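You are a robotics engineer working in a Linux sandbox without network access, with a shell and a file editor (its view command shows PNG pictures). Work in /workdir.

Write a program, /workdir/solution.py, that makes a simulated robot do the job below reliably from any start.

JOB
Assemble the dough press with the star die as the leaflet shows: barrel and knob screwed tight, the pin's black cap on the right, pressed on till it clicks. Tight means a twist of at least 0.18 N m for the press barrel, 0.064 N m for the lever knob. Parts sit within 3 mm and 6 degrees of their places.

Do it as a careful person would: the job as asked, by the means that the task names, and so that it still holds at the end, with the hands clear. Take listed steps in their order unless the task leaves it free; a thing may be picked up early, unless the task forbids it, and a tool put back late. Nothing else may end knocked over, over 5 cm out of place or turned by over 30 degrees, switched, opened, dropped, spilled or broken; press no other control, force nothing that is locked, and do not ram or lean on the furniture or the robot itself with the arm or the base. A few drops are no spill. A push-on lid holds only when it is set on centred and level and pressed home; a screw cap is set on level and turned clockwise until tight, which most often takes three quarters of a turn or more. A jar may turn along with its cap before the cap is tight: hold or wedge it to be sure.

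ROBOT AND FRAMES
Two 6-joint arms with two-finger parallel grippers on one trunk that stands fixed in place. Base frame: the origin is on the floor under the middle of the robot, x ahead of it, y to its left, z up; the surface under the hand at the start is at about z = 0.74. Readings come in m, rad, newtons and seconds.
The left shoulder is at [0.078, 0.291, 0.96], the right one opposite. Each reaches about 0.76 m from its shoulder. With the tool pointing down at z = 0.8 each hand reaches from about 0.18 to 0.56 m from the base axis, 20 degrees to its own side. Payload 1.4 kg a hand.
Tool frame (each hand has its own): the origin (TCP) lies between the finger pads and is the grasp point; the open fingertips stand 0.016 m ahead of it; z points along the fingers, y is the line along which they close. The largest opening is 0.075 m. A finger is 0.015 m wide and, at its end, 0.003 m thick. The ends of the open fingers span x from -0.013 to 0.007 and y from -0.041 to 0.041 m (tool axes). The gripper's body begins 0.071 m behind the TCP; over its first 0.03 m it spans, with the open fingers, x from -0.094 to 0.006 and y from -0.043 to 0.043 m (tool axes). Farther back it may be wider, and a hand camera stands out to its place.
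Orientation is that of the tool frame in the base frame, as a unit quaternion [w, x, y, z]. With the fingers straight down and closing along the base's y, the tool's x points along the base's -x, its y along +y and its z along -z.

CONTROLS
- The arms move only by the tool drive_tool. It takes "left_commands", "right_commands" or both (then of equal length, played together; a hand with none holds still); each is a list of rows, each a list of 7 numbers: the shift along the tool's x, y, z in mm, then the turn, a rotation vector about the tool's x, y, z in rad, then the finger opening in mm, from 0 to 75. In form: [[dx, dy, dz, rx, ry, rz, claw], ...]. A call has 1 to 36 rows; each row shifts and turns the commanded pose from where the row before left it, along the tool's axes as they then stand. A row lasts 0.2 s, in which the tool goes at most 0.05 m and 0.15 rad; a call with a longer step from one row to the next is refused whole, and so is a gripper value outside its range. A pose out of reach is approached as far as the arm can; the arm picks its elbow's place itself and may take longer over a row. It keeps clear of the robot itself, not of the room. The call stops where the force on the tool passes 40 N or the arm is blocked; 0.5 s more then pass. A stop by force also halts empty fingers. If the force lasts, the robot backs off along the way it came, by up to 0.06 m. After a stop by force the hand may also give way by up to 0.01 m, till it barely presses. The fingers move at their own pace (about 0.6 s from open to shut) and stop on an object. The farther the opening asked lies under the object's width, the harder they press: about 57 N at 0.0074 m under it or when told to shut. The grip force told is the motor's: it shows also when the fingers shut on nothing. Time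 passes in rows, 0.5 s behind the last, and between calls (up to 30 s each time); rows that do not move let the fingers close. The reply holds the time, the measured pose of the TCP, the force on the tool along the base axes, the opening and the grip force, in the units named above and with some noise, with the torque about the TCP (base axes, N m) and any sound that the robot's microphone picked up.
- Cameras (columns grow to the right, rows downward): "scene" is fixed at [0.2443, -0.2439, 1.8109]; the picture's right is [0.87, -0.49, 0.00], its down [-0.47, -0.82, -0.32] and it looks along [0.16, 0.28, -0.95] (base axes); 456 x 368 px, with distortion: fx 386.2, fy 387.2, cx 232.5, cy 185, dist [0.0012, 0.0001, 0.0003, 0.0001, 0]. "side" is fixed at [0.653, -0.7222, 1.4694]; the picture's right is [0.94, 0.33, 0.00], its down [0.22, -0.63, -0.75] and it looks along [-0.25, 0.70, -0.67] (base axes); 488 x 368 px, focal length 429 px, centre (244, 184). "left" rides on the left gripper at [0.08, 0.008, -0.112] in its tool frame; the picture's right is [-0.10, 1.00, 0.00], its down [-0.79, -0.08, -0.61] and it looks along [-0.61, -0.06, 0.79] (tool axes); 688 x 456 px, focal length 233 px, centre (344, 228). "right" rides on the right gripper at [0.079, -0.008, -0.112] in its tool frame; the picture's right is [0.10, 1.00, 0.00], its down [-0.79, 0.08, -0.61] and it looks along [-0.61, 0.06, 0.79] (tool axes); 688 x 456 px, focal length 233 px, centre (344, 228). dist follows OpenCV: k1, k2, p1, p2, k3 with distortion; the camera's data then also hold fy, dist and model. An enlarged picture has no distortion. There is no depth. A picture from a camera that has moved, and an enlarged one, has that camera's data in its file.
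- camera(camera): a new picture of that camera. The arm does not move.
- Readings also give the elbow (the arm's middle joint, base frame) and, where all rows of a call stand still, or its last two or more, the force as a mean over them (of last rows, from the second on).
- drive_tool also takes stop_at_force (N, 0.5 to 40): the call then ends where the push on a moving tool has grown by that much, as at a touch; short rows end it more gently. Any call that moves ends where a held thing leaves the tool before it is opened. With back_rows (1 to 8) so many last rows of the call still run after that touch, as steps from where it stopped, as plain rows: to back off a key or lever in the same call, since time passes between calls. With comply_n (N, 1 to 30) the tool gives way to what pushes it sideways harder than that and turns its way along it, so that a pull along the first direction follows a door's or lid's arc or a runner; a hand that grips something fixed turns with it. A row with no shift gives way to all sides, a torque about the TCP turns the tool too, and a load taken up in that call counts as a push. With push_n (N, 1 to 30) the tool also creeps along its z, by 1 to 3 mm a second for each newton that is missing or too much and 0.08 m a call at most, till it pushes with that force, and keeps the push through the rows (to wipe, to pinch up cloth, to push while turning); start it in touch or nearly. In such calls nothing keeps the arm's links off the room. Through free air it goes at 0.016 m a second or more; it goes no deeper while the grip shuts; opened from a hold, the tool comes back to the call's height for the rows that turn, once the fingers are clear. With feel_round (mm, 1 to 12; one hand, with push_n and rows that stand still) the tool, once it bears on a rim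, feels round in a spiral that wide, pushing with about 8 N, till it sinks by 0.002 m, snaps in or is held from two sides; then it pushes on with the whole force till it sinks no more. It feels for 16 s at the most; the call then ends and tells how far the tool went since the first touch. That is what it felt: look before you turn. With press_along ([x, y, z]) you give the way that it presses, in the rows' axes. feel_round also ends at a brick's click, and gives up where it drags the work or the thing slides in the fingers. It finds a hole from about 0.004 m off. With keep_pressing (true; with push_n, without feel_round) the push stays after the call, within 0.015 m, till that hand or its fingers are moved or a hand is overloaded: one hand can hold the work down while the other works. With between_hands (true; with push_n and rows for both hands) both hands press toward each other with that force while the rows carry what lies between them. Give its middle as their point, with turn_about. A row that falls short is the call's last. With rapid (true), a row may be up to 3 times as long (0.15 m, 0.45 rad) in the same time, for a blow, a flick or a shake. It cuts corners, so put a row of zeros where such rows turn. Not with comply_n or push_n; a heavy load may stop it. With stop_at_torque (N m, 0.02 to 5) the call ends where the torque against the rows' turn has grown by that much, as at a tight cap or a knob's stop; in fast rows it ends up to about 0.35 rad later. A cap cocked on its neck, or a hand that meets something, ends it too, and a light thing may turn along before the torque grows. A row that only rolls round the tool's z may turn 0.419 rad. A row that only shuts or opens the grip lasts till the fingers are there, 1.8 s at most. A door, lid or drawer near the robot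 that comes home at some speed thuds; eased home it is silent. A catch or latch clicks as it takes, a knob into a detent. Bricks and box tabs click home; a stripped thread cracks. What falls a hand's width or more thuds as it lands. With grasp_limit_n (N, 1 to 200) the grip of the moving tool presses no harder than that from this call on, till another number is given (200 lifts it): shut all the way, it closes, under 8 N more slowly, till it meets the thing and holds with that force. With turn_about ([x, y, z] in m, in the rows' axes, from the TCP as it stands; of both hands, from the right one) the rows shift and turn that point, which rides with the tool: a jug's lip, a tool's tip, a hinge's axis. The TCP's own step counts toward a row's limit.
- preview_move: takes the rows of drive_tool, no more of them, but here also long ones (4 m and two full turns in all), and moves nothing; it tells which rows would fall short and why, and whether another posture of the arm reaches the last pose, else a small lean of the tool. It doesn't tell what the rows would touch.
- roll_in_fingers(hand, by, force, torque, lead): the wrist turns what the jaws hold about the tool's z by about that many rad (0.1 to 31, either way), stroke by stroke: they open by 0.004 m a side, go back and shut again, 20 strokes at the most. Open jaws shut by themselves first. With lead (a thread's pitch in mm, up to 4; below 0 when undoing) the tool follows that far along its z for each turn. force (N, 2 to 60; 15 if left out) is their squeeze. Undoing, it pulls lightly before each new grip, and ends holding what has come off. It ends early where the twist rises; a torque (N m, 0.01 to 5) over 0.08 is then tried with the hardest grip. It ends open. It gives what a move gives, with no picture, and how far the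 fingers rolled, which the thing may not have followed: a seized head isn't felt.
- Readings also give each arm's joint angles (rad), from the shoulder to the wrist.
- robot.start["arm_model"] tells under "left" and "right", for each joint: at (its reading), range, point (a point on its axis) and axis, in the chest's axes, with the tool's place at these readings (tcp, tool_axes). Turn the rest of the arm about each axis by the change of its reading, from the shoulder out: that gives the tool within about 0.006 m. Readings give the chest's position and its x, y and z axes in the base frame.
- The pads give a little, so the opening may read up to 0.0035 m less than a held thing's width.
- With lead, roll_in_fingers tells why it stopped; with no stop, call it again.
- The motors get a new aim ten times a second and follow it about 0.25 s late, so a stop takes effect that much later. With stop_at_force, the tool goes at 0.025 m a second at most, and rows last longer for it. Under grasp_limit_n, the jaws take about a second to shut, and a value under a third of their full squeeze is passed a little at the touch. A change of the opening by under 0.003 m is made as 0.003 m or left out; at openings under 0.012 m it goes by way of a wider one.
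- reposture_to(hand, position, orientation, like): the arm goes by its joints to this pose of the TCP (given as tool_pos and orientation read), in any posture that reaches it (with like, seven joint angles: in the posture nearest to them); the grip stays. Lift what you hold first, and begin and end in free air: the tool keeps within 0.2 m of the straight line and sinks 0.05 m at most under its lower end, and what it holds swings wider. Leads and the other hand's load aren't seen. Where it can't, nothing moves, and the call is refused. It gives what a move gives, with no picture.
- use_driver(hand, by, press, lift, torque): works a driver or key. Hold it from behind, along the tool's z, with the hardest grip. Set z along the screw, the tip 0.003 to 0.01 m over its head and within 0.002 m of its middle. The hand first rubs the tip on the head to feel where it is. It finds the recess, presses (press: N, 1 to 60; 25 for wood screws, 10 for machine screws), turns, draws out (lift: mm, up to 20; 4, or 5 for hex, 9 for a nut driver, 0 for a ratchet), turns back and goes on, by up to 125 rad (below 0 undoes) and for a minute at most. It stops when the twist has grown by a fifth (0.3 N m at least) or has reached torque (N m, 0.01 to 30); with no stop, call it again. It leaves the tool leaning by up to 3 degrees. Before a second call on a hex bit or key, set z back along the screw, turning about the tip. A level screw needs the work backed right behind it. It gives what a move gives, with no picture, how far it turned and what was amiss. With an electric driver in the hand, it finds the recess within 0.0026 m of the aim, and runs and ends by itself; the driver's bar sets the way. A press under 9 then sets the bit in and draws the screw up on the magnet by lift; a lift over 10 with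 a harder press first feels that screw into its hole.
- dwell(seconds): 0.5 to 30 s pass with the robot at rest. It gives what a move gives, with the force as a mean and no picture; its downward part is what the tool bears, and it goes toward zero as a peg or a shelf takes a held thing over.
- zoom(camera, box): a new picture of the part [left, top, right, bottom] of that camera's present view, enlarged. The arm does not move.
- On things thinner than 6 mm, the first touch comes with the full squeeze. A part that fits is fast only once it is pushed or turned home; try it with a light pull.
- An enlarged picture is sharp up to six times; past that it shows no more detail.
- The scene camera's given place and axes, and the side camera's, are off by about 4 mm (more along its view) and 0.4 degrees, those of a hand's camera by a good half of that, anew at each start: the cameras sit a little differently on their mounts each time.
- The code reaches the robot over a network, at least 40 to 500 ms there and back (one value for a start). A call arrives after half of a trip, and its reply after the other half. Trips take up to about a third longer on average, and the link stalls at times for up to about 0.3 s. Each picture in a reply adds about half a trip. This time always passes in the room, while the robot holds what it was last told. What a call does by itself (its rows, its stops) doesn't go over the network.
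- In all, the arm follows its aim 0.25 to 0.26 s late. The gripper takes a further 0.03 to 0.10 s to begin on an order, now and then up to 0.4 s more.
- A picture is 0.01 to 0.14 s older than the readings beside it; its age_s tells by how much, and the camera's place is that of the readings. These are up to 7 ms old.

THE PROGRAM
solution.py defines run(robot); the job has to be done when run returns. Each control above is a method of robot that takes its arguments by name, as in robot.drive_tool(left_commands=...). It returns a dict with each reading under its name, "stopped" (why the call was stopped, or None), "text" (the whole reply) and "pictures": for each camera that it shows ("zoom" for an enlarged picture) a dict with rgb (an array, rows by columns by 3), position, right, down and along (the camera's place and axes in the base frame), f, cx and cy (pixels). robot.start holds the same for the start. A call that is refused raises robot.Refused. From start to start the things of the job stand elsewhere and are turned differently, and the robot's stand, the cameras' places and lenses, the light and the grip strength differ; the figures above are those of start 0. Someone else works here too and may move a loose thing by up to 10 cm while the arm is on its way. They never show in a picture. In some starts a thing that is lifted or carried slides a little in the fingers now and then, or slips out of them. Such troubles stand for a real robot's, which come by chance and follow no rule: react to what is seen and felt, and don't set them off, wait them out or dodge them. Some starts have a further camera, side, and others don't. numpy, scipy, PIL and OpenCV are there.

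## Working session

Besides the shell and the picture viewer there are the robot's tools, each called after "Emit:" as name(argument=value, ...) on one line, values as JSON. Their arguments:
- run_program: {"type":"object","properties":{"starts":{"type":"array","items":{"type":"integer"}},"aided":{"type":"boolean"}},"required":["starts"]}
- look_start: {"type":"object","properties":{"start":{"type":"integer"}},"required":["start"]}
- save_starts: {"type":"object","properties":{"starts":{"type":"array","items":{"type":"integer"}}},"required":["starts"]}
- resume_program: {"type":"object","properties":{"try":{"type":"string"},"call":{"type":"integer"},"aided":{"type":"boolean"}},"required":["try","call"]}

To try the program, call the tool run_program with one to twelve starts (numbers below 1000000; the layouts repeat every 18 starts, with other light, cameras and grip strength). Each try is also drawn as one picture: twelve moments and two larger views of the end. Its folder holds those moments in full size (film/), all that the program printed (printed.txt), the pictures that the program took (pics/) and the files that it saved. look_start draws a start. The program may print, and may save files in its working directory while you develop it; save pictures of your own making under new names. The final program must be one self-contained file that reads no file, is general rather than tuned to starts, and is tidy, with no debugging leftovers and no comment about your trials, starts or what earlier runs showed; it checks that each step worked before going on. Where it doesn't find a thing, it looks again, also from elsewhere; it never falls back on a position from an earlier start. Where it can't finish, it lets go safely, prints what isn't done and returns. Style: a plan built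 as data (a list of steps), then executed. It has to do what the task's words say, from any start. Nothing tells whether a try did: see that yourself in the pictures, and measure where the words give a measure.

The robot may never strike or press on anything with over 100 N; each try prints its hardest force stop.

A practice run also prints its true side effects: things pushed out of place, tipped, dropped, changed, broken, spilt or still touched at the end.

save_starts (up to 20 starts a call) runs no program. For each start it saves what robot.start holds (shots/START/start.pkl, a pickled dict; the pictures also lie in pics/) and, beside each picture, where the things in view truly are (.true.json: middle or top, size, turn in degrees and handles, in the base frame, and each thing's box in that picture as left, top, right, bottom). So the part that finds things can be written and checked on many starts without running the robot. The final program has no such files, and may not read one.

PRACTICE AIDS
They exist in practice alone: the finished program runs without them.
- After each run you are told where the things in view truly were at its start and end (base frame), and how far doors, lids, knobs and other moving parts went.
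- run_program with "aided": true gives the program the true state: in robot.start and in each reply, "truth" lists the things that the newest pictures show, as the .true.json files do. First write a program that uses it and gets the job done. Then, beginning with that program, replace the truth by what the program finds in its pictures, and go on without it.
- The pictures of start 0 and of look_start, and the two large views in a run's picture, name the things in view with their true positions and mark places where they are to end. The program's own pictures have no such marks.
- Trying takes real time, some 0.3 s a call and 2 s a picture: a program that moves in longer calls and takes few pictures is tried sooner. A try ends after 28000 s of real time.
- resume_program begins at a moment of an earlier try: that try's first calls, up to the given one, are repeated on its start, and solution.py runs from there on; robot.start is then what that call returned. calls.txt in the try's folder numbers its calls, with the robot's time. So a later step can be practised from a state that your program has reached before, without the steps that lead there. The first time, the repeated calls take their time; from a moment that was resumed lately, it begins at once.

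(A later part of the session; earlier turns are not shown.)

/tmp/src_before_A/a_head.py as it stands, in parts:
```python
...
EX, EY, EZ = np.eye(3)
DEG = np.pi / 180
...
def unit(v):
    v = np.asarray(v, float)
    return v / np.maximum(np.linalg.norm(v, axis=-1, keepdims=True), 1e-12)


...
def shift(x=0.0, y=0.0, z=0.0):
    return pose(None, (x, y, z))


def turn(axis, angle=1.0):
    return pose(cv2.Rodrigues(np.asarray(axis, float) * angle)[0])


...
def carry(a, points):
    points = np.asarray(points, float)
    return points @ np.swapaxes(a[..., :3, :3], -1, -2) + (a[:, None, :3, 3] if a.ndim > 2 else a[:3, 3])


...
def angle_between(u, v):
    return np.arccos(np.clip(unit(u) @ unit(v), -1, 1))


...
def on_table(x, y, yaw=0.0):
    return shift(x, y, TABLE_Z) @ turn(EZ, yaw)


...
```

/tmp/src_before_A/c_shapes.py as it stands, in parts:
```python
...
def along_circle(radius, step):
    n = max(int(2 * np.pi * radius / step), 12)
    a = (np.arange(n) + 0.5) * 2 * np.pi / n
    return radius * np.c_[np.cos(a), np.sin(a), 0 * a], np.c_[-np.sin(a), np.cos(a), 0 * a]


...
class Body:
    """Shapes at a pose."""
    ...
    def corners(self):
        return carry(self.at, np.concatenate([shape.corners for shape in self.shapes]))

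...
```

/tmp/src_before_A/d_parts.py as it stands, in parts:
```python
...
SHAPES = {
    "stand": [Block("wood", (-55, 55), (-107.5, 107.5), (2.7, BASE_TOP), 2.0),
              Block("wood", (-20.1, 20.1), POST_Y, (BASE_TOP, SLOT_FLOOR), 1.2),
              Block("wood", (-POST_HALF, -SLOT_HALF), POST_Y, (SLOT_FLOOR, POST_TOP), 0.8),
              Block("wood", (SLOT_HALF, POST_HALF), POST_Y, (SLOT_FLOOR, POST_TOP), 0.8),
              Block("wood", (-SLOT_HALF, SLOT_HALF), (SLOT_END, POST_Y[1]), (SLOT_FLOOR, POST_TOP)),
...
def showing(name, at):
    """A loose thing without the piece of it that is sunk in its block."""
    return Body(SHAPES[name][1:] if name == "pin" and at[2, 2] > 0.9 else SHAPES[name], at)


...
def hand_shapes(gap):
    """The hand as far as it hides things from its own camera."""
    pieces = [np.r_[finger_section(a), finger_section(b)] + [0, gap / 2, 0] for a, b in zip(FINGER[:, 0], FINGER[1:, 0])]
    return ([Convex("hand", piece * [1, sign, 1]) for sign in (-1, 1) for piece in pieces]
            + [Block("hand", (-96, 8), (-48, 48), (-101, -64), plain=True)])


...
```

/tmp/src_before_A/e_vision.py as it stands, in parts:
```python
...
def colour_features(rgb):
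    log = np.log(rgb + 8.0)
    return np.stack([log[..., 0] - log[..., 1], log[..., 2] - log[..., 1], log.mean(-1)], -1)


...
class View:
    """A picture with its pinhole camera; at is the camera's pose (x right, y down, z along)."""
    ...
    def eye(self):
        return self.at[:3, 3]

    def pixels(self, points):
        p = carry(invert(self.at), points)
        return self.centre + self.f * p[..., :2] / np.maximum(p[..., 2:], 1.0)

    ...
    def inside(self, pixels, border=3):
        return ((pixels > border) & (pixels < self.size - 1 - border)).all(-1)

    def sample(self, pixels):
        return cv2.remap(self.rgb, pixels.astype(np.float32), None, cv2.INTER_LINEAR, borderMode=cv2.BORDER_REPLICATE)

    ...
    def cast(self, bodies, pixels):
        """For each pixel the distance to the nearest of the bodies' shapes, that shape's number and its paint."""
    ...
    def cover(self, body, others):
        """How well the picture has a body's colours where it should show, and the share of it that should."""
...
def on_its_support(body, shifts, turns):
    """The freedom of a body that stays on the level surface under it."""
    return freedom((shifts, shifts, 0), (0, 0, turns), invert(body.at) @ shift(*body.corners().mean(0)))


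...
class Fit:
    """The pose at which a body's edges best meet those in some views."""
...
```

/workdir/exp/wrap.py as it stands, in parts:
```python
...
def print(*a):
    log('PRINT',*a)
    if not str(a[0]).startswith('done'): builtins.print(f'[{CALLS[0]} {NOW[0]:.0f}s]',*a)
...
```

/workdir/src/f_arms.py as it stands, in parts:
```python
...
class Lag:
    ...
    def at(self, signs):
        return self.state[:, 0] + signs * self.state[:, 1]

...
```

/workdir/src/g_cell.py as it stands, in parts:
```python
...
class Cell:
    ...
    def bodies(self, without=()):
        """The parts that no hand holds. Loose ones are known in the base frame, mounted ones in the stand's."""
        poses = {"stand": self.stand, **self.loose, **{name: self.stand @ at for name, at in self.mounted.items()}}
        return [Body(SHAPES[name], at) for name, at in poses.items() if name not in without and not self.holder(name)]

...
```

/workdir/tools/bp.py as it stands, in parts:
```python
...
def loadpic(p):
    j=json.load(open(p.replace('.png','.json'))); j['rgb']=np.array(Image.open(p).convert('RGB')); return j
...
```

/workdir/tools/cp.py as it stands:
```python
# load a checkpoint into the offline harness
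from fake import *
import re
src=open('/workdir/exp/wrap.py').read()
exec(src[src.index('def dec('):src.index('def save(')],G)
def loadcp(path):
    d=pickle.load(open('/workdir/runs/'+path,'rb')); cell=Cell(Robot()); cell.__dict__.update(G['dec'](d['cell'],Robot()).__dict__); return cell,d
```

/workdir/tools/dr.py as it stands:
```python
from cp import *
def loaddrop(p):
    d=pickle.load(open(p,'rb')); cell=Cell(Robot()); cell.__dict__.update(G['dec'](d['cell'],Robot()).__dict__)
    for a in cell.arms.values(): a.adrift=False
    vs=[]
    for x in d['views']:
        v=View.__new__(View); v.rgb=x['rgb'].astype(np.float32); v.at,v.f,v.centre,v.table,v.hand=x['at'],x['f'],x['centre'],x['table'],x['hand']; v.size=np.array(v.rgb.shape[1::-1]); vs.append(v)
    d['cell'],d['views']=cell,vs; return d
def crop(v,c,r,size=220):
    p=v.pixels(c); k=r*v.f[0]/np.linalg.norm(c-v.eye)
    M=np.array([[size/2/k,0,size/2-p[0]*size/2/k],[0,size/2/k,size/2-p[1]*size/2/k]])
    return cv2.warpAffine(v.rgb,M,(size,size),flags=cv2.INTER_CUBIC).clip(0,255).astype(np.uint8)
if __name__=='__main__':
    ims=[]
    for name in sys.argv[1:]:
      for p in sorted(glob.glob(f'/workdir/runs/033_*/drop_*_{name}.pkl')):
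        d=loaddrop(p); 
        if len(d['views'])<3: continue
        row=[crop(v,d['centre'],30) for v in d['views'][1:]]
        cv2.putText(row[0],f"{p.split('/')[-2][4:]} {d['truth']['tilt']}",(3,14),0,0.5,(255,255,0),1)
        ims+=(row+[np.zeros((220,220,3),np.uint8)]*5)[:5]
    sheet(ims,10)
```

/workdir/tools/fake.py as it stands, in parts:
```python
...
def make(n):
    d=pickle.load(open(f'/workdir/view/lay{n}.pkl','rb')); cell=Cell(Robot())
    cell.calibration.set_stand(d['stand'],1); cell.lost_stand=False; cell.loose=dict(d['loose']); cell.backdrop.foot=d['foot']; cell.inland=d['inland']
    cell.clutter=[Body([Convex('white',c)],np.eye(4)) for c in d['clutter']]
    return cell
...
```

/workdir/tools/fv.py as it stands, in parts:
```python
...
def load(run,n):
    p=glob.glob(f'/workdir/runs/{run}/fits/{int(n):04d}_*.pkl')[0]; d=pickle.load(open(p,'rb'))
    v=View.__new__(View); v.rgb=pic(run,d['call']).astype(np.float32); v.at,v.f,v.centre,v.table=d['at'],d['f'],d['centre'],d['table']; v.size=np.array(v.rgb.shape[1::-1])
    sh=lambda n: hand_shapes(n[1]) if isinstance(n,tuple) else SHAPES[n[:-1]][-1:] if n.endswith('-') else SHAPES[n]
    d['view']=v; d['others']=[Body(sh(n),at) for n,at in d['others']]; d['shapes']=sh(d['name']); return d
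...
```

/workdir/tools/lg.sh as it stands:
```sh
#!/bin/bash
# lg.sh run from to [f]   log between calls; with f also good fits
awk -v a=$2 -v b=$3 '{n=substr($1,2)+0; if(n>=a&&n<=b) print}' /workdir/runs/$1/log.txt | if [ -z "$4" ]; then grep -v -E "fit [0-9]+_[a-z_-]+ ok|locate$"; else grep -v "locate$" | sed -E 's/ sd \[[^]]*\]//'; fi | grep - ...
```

View /workdir/view/a.png

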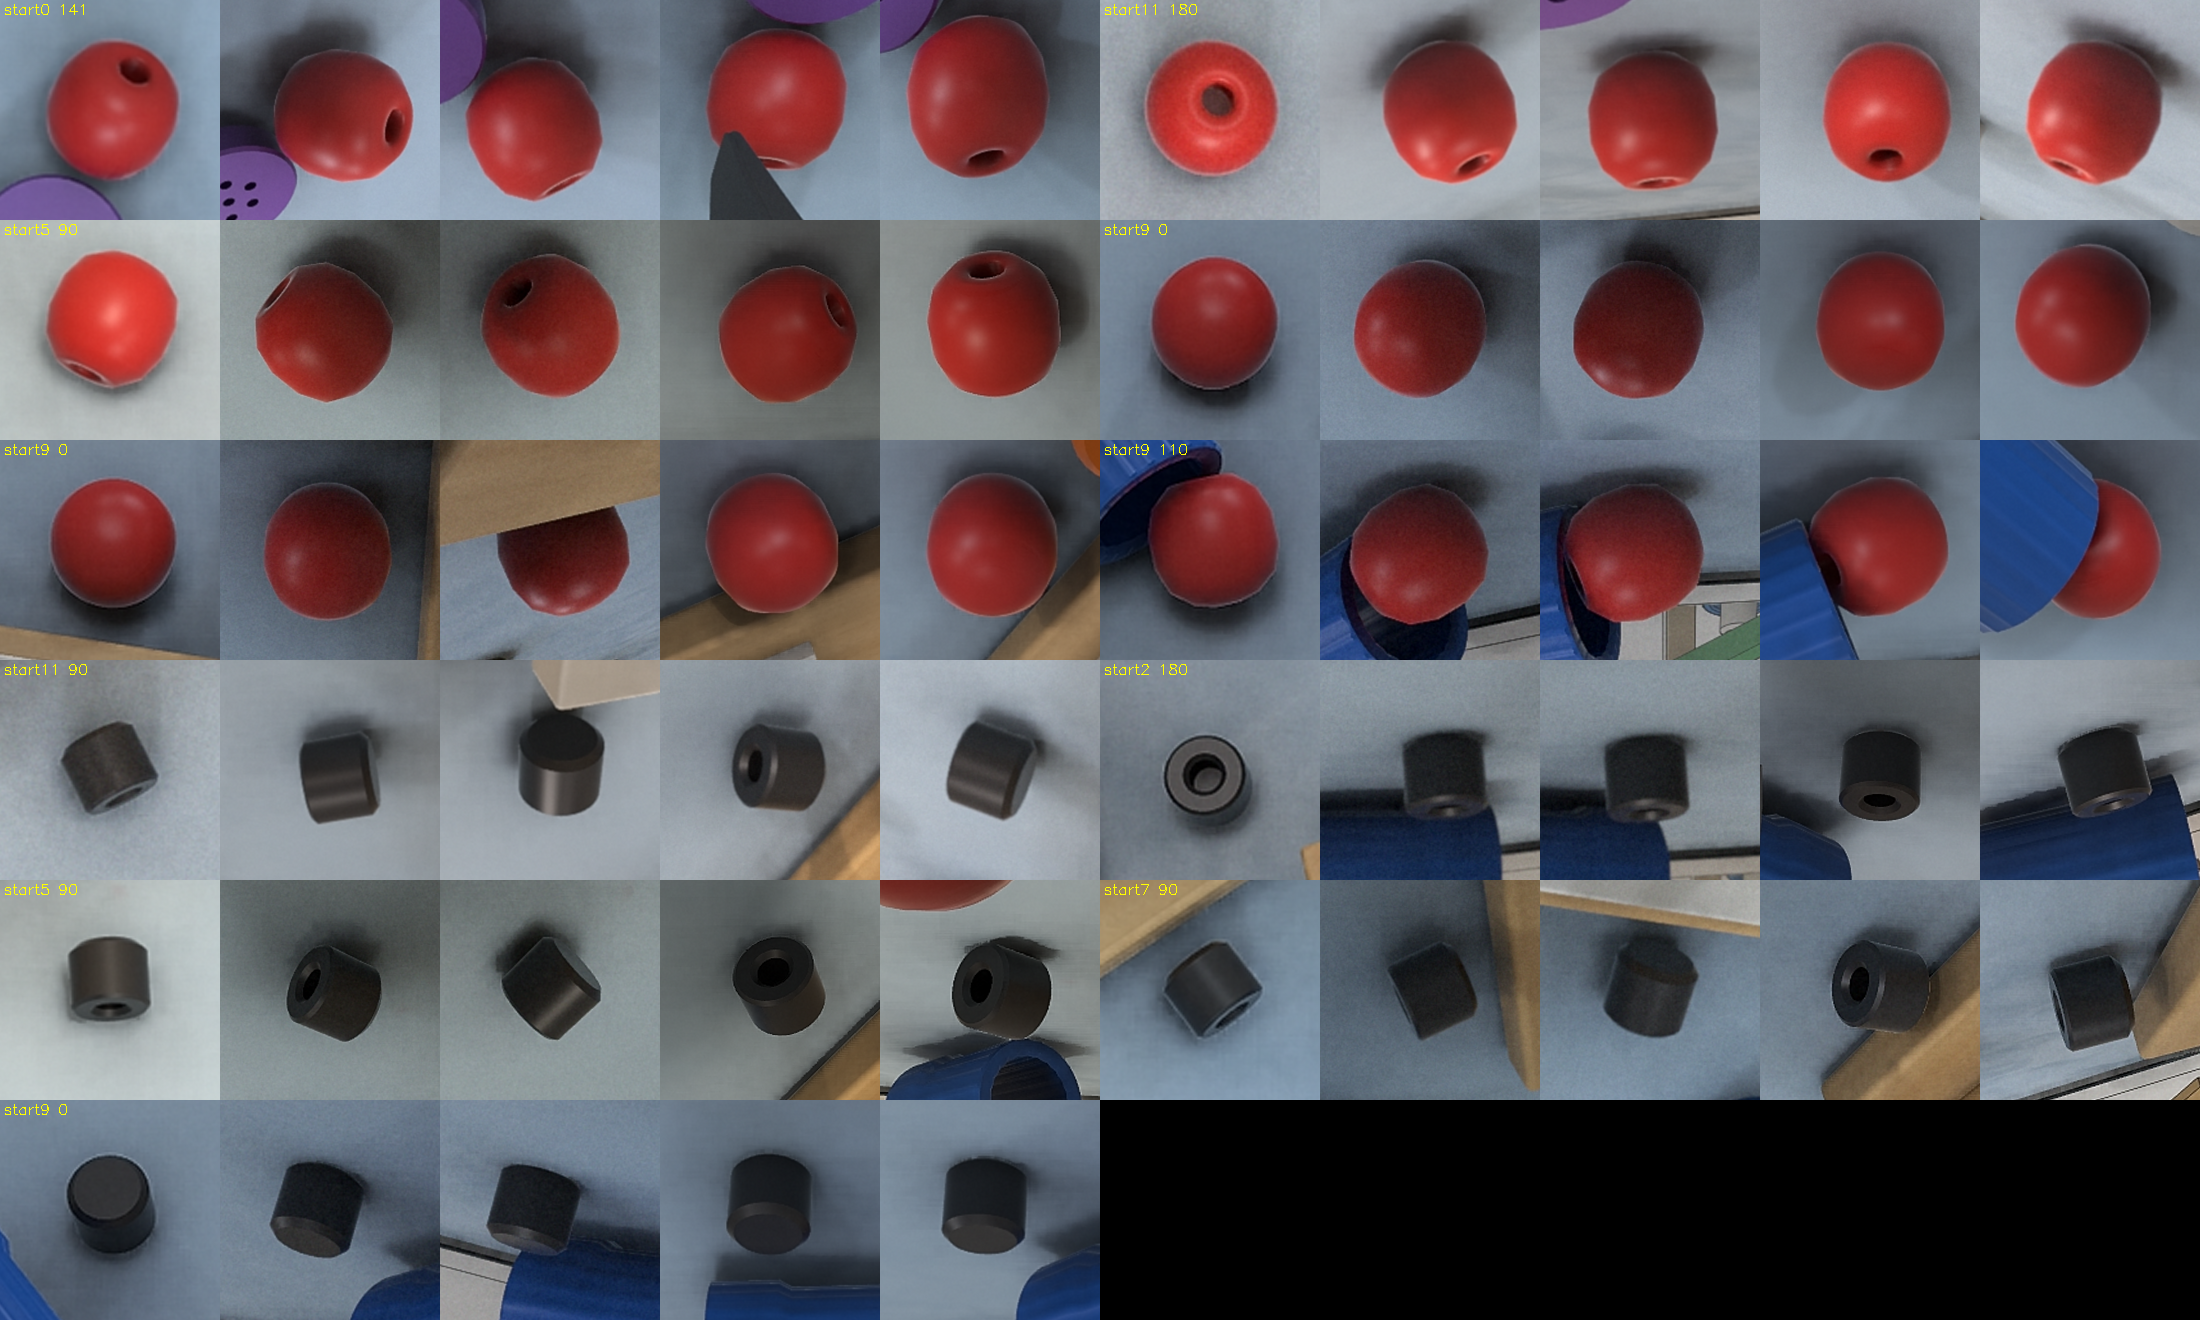

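```bash
cd /workdir; cat > tools/t21.py <<'E'
from dr import *
def tilted(name,deg):
    r=turn(EY,deg*DEG); P=[]
    for s in SHAPES[name]:
        P+= [carry(s.frame,np.c_[k*s.profile[:,0],0*s.profile[:,0],s.profile[:,1]]) for k in(-1,1)] if isinstance(s,Turned) else [s.corners]
    P=carry(r,np.concatenate(P)); mid=carry(r,Body(SHAPES[name],np.eye(4)).corners().mean(0))
    return shift(-mid[0],-mid[1],-P[:,2].min())@r
TILTS={'knob':(0,42,71,90,109,138,180),'cap':(0,90,180),'lever':(0,90,-90)}
def hole(view,at,others):
    cos=-at[:3,2]@unit(view.eye-at[:3,3])
    if cos<0.2: return 0,0
    inner=np.concatenate([along_circle(r,1.0)[0] for r in(1.5,2.7)]); ring=along_circle(7,1.5)[0]
    P=[carry(at,p) for p in(inner,ring)]
    depth=view.cast(others,view.pixels(P[0]))[0]
    if (depth<np.linalg.norm(at[:3,3]-view.eye)).any() or not view.inside(view.pixels(P[1])).all(): return 0,0
    a,b=[colour_features(view.sample(view.pixels(p)[None])[0])[:,2] for p in P]
    return np.percentile(b,30)-a.mean(),cos
for name in sys.argv[1:]:
  for p in sorted(glob.glob(f'/workdir/runs/033_*/drop_*_{name}.pkl')):
    d=loaddrop(p); cell=d['cell']; t0=time.time()
    if len(d['views'])<3: continue
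    H=[(t,y) for t in TILTS[name] for y in ([0] if t%180==0 and name!='lever' else range(0,360,12))]
    R={t:tilted(name,t) for t in TILTS[name]}
    S=[];E=[]
    for v in d['views'][1:]:
        others=cell.bodies([name])+([Body(hand_shapes(v.hand[2]),v.hand[1])] if v.hand else [])
        b=Body(SHAPES[name],on_table(*d['centre'][:2])@R[0]); f=Fit([v],b,on_its_support(b,6,0),others); c=f.at[:2,3]
        s=[];e=[]
        for t,y in H:
            b=Body(SHAPES[name],on_table(*c,y*DEG)@R[t]); f=Fit([v],b,on_its_support(b,3,4),others,search=False)
            s.append(f.support); e.append(hole(v,f.at,others))
        S.append(s);E.append(e)
    S=np.array(S);E=np.array(E)
    ev=(np.clip(E[...,0]/0.2,0,2)-0.7)*np.minimum(E[...,1]*2,1)
    tot=S.sum(0)+0.15*ev.sum(0)
    print(p[14:],'true',d['truth']['tilt'],d['truth']['yaw'],f'{time.time()-t0:.0f}s')
    seen=[]
    for i in np.argsort(-tot):
        ax=(turn(EZ,H[i][1]*DEG)@R[H[i][0]])[:3,2]
        if any(angle_between(ax,a)<17*DEG for a in seen): continue
        seen.append(ax); print('   ',H[i],f'{tot[i]:.2f}',S[:,i].round(2),E[:,i,0].round(2),E[:,i,1].round(1))
        if len(seen)==3: break
E
tools/py t21.py knob cap
```

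```text
033_start0/drop_1_knob.pkl true 141 140.0 10s
    (138, 216) 4.35 [0.88 0.88 0.9  0.55 0.58] [0.44 0.78 0.   0.   0.77] [0.6 0.5 0.  0.  0.4]
    (42, 36) 3.85 [0.89 0.89 0.91 0.56 0.6 ] [0. 0. 0. 0. 0.] [0. 0. 0. 0. 0.]
    (138, 180) 3.42 [0.81 0.8  0.63 0.45 0.47] [0.39 0.32 0.   0.   0.16] [0.6 0.2 0.  0.  0.2]
033_start11/drop_1_knob.pkl true 180 158.0 9s
    (180, 0) 4.87 [0.96 0.91 0.6  0.94 0.86] [0.61 0.64 0.   0.61 0.45] [1.  0.3 0.  0.6 0.2]
    (0, 0) 4.33 [0.97 0.91 0.67 0.91 0.87] [0. 0. 0. 0. 0.] [0. 0. 0. 0. 0.]
    (42, 168) 3.48 [0.71 0.76 0.79 0.58 0.63] [0. 0. 0. 0. 0.] [0. 0. 0. 0. 0.]
033_start5/drop_1_knob.pkl true 90 100.0 9s
    (90, 12) 4.73 [0.76 0.88 0.92 0.77 0.96] [0.   0.   0.61 0.28 0.65] [0.  0.  0.6 0.4 0.4]
    (90, 192) 4.37 [0.76 0.91 0.94 0.8  0.95] [0. 0. 0. 0. 0.] [0. 0. 0. 0. 0.]
    (71, 180) 3.99 [0.67 0.86 0.88 0.64 0.94] [0. 0. 0. 0. 0.] [0. 0. 0. 0. 0.]
033_start9/drop_1_knob.pkl true 0 58.0 10s
    (0, 0) 4.28 [0.98 0.9  0.9  0.64 0.86] [0. 0. 0. 0. 0.] [0. 0. 0. 0. 0.]
    (180, 0) 3.88 [0.97 0.92 0.87 0.74 0.9 ] [-0.21 -0.08 -0.23 -0.04 -0.08] [0.9 0.8 0.5 0.6 0.8]
    (42, 84) 3.30 [0.94 0.6  0.78 0.43 0.55] [0. 0. 0. 0. 0.] [0. 0. 0. 0. 0.]
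033_start9/drop_2_knob.pkl true 0 107.0 10s
    (0, 0) 4.76 [0.98 0.86 0.99 0.98 0.95] [0. 0. 0. 0. 0.] [0. 0. 0. 0. 0.]
    (180, 0) 4.37 [0.98 0.92 0.98 0.98 0.94] [-0.32 -0.07  0.   -0.02 -0.01] [0.9 0.7 0.  0.6 0.7]
    (71, 168) 3.40 [0.48 0.82 0.64 0.55 0.91] [0. 0. 0. 0. 0.] [0. 0. 0. 0. 0.]
033_start9/drop_3_knob.pkl true 110 18.0 10s
    (109, 84) 4.28 [0.8  0.91 0.9  0.88 0.58] [0.   0.   0.   0.77 0.  ] [0.  0.  0.  0.5 0. ]
    (71, 264) 4.12 [0.85 0.92 0.9  0.88 0.58] [0. 0. 0. 0. 0.] [0. 0. 0. 0. 0.]
    (90, 84) 3.61 [0.86 0.71 0.71 0.68 0.49] [0.  0.  0.  0.6 0. ] [0.  0.  0.  0.4 0. ]
033_start11/drop_2_cap.pkl true 90 172.0 2s
    (90, 84) 4.76 [0.88 0.83 0.99 0.95 0.9 ] [0.   0.   0.   0.52 0.  ] [0.  0.  0.  0.5 0. ]
    (90, 264) 3.99 [0.89 0.68 0.9  0.91 0.71] [ 0.    0.   -0.02  0.    0.  ] [0.  0.  0.6 0.  0. ]
    (90, 60) 2.71 [0.51 0.37 0.69 0.54 0.4 ] [0.  0.  0.  0.6 0. ] [0.  0.  0.  0.7 0. ]
033_start2/drop_2_cap.pkl true 180 -130.0 2s
    (180, 0) 4.25 [0.89 0.66 0.67 0.9  0.78] [1.03 0.06 0.14 0.97 0.  ] [1.  0.2 0.2 0.5 0. ]
    (0, 0) 3.55 [0.8  0.63 0.58 0.93 0.62] [0. 0. 0. 0. 0.] [0. 0. 0. 0. 0.]
    (90, 276) 2.78 [0.58 0.69 0.48 0.54 0.61] [-0.02  0.    0.    0.   -0.03] [0.2 0.  0.  0.  0.3]
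033_start5/drop_2_cap.pkl true 90 128.0 2s
    (90, 36) 4.89 [0.9  0.88 0.74 0.95 0.72] [0.55 0.82 0.   1.1  1.45] [0.3 0.5 0.  0.8 0.6]
    (90, 216) 3.92 [0.91 0.85 0.6  0.91 0.65] [0. 0. 0. 0. 0.] [0. 0. 0. 0. 0.]
    (90, 60) 3.15 [0.62 0.57 0.4  0.51 0.51] [0.42 0.64 0.   0.93 1.17] [0.3 0.2 0.  0.8 0.3]
033_start7/drop_2_cap.pkl true 90 171.0 2s
    (90, 84) 4.18 [0.88 0.76 0.88 0.9  0.57] [0.   0.   0.   0.88 0.  ] [0.  0.  0.  0.6 0. ]
    (90, 264) 3.70 [0.92 0.61 0.82 0.84 0.59] [ 0.    0.   -0.06  0.    0.  ] [0.  0.  0.4 0.  0. ]
    (90, 168) 2.53 [0.85 0.36 0.43 0.42 0.46] [0. 0. 0. 0. 0.] [0. 0. 0. 0. 0.]
033_start9/drop_4_cap.pkl true 0 129.0 2s
    (0, 0) 3.92 [0.   0.97 0.98 1.   0.97] [0 0 0 0 0] [0 0 0 0 0]
    (180, 0) 3.55 [0.   0.89 0.73 1.   0.93] [0 0 0 0 0] [0 0 0 0 0]
    (90, 228) 2.34 [0.   0.68 0.59 0.6  0.48] [0 0 0 0 0] [0 0 0 0 0]
```

```bash
cd /workdir; cat > tools/t20.py <<'E'
from dr import *
d=loaddrop('/workdir/runs/033_start9/drop_4_cap.pkl'); cell=d['cell']
print(d['centre'],d['truth'])
for n,at in cell.loose.items(): print(n,at[:3,3].round(),at[:3,2].round(1))
E
tools/py t20.py; tools/lg.sh 033_start9 0 2000 | grep -E "DROPPED|TRUE-MOVE|TROUBLE" | head -30
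```

```text
[ 554.57 -145.7   749.  ] {'name': 'pin cap', 'centre': [0.556, -0.143, 0.749], 'size': [0.022, 0.022, 0.018], 'yaw': 129.0, 'tilt': 0, 'foot_top_z': [0.74, 0.758]}
pin [319.  72. 745.] [0. 0. 1.]
block [319.  72. 740.] [0. 0. 1.]
dish [345. 346. 740.] [0. 0. 1.]
die [ 393. -157.  740.] [0. 0. 1.]
barrel [ 570. -160.  767.] [-0.4  0.9 -0.1]
piston [281.  -0. 740.] [0. 0. 1.]
noodle die [ 326. -155.  740.] [0. 0. 1.]
lever [471. 300. 740.] [0. 0. 1.]
knob [572. -67. 740.] [0. 0. 1.]
[18 14s] TRUE-MOVE press stand 59 mm to [477. 9. 837.] tilt 0
[19 14s] TRUE-MOVE press stand 19 mm to [463. -4. 838.] tilt 1
[20 14s] TROUBLE the stand is not where it was see_stand<calibrate
[80 115s] TRUE-MOVE press stand 4 mm to [474. 122. 837.] tilt 0
[94 132s] TROUBLE dropped go<travel<approach<fetch<drop_test
[102 144s] PRINT DROPPED knob ([0.354, -0.035, 0.757], 58.0, 0) found
[125 183s] TROUBLE dropped go<travel<approach<fetch<drop_test
[126 184s] TRUE-MOVE lever knob 12 mm to [404. 61. 757.] tilt 0
[133 195s] PRINT DROPPED knob ([0.404, 0.061, 0.757], 107.0, 0) found
[156 231s] TRUE-MOVE pivot pin 4 mm to [317. 77. 780.] tilt 180
[156 231s] TROUBLE dropped go<travel<approach<fetch<drop_test
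[157 232s] TRUE-MOVE press barrel 24 mm to [582. -114. 766.] tilt 93
[157 232s] TRUE-MOVE lever knob 156 mm to [571. -62. 757.] tilt 110
[158 233s] TRUE-MOVE press barrel 23 mm to [603. -105. 766.] tilt 93
[164 244s] PRINT DROPPED knob ([0.574, -0.062, 0.757], 18.0, 110) found
[189 282s] TROUBLE dropped go<travel<approach<fetch<drop_test
[198 295s] PRINT DROPPED cap ([0.556, -0.143, 0.749], 129.0, 0) not found
[271 367s] TROUBLE not found: cap survey<find<fetch<drop_test
[292 391s] TROUBLE dropped go<travel<approach<fetch<drop_test
[301 400s] PRINT DROPPED lever ([0.509, 0.251, 0.756], -104.0, 0) found
[327 439s] TROUBLE dropped go<travel<approach<fetch<drop_test
[337 451s] PRINT DROPPED piston ([0.386, 0.037, 0.777], 92.0, 0) found
[361 487s] TROUBLE dropped go<travel<approach<fetch<drop_test
[372 499s] PRINT DROPPED die ([0.459, -0.056, 0.747], 78.0, 0) found
[397 538s] TROUBLE dropped go<travel<approach<fetch<drop_test
[407 550s] PRINT DROPPED dish ([0.397, 0.257, 0.751], 13.0, 0) found
[433 591s] TROUBLE dropped go<travel<approach<fetch<drop_test
[434 592s] TRUE-MOVE pivot pin 21 mm to [403. 54. 748.] tilt 97
[443 603s] PRINT DROPPED pin ([0.403, 0.054, 0.748], -156.0, 97) found
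[460 628s] TROUBLE no way to take the barrel fetch<drop_test
```

```bash
cd /workdir; cat > tools/t20.py <<'E'
from dr import *
import collections
C=collections.defaultdict(list)
for n in range(18):
    cell=make(n); st=pickle.load(open(f'/workdir/shots/{n}/start.pkl','rb')) 
    fs=sorted(glob.glob(f'/workdir/runs/*_start{n}/pics/*_scene.png'))+sorted(glob.glob(f'/workdir/runs/*_start{n+18}/pics/*_scene.png'))
    fs=[f for f in fs if '/000_' not in f and int(f.split('/')[-1][:3])<6]
    if not fs: continue
    v=View(loadpic(fs[0]))
    for name,at in cell.loose.items():
        c,s=v.cover(showing(name,at),cell.bodies([name]))
        if s>0.6: C[name].append(c)
for k,v in C.items(): print(k,np.sort(v).round(2))
E
tools/py t20.py
```

```text
pin [0.03 0.03 0.1  0.21 0.54 0.72 0.87 0.89 0.92 0.94 0.94 0.95 0.96 0.96 0.96 0.99 0.99 0.99]
block [0.23 0.4  0.54 0.6  0.61 0.63 0.66 0.76 0.77 0.77 0.85 0.91 0.93 0.94 0.94 0.96 0.96 0.97]
dish [0.45 0.53 0.56 0.57 0.61 0.63 0.64 0.65 0.71 0.72 0.74 0.74 0.75 0.8  0.85 0.85 0.87 0.9 ]
die [0.37 0.51 0.54 0.6  0.66 0.68 0.75 0.75 0.76 0.8  0.9  0.95 0.96 0.97 0.98 0.98 0.98 0.99]
barrel [0.77 0.83 0.88 0.89 0.89 0.9  0.92 0.92 0.93 0.93 0.94 0.94 0.94 0.95 0.96 0.97 0.97 0.98]
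piston [0.43 0.48 0.6  0.61 0.67 0.7  0.74 0.74 0.77 0.8  0.81 0.84 0.85 0.86 0.87 0.88 0.89 0.91]
lever [0.24 0.34 0.4  0.53 0.57 0.61 0.63 0.63 0.63 0.64 0.65 0.69 0.7  0.71 0.71 0.71 0.71 0.72]
cap [0.26 0.27 0.44 0.47 0.59 0.61 0.62 0.62 0.63 0.66 0.74 0.76 0.79 0.84 0.86 0.88 0.89 0.89]
knob [0.26 0.37 0.51 0.51 0.63 0.66 0.67 0.7  0.71 0.79 0.86 0.92 0.93 0.93 0.94 0.94 0.95 0.97]
noodle die [0.45 0.56 0.65 0.67 0.74 0.74 0.77 0.81 0.81 0.88 0.89 0.92 0.94 0.95 0.95 0.95 0.96 0.97]
```

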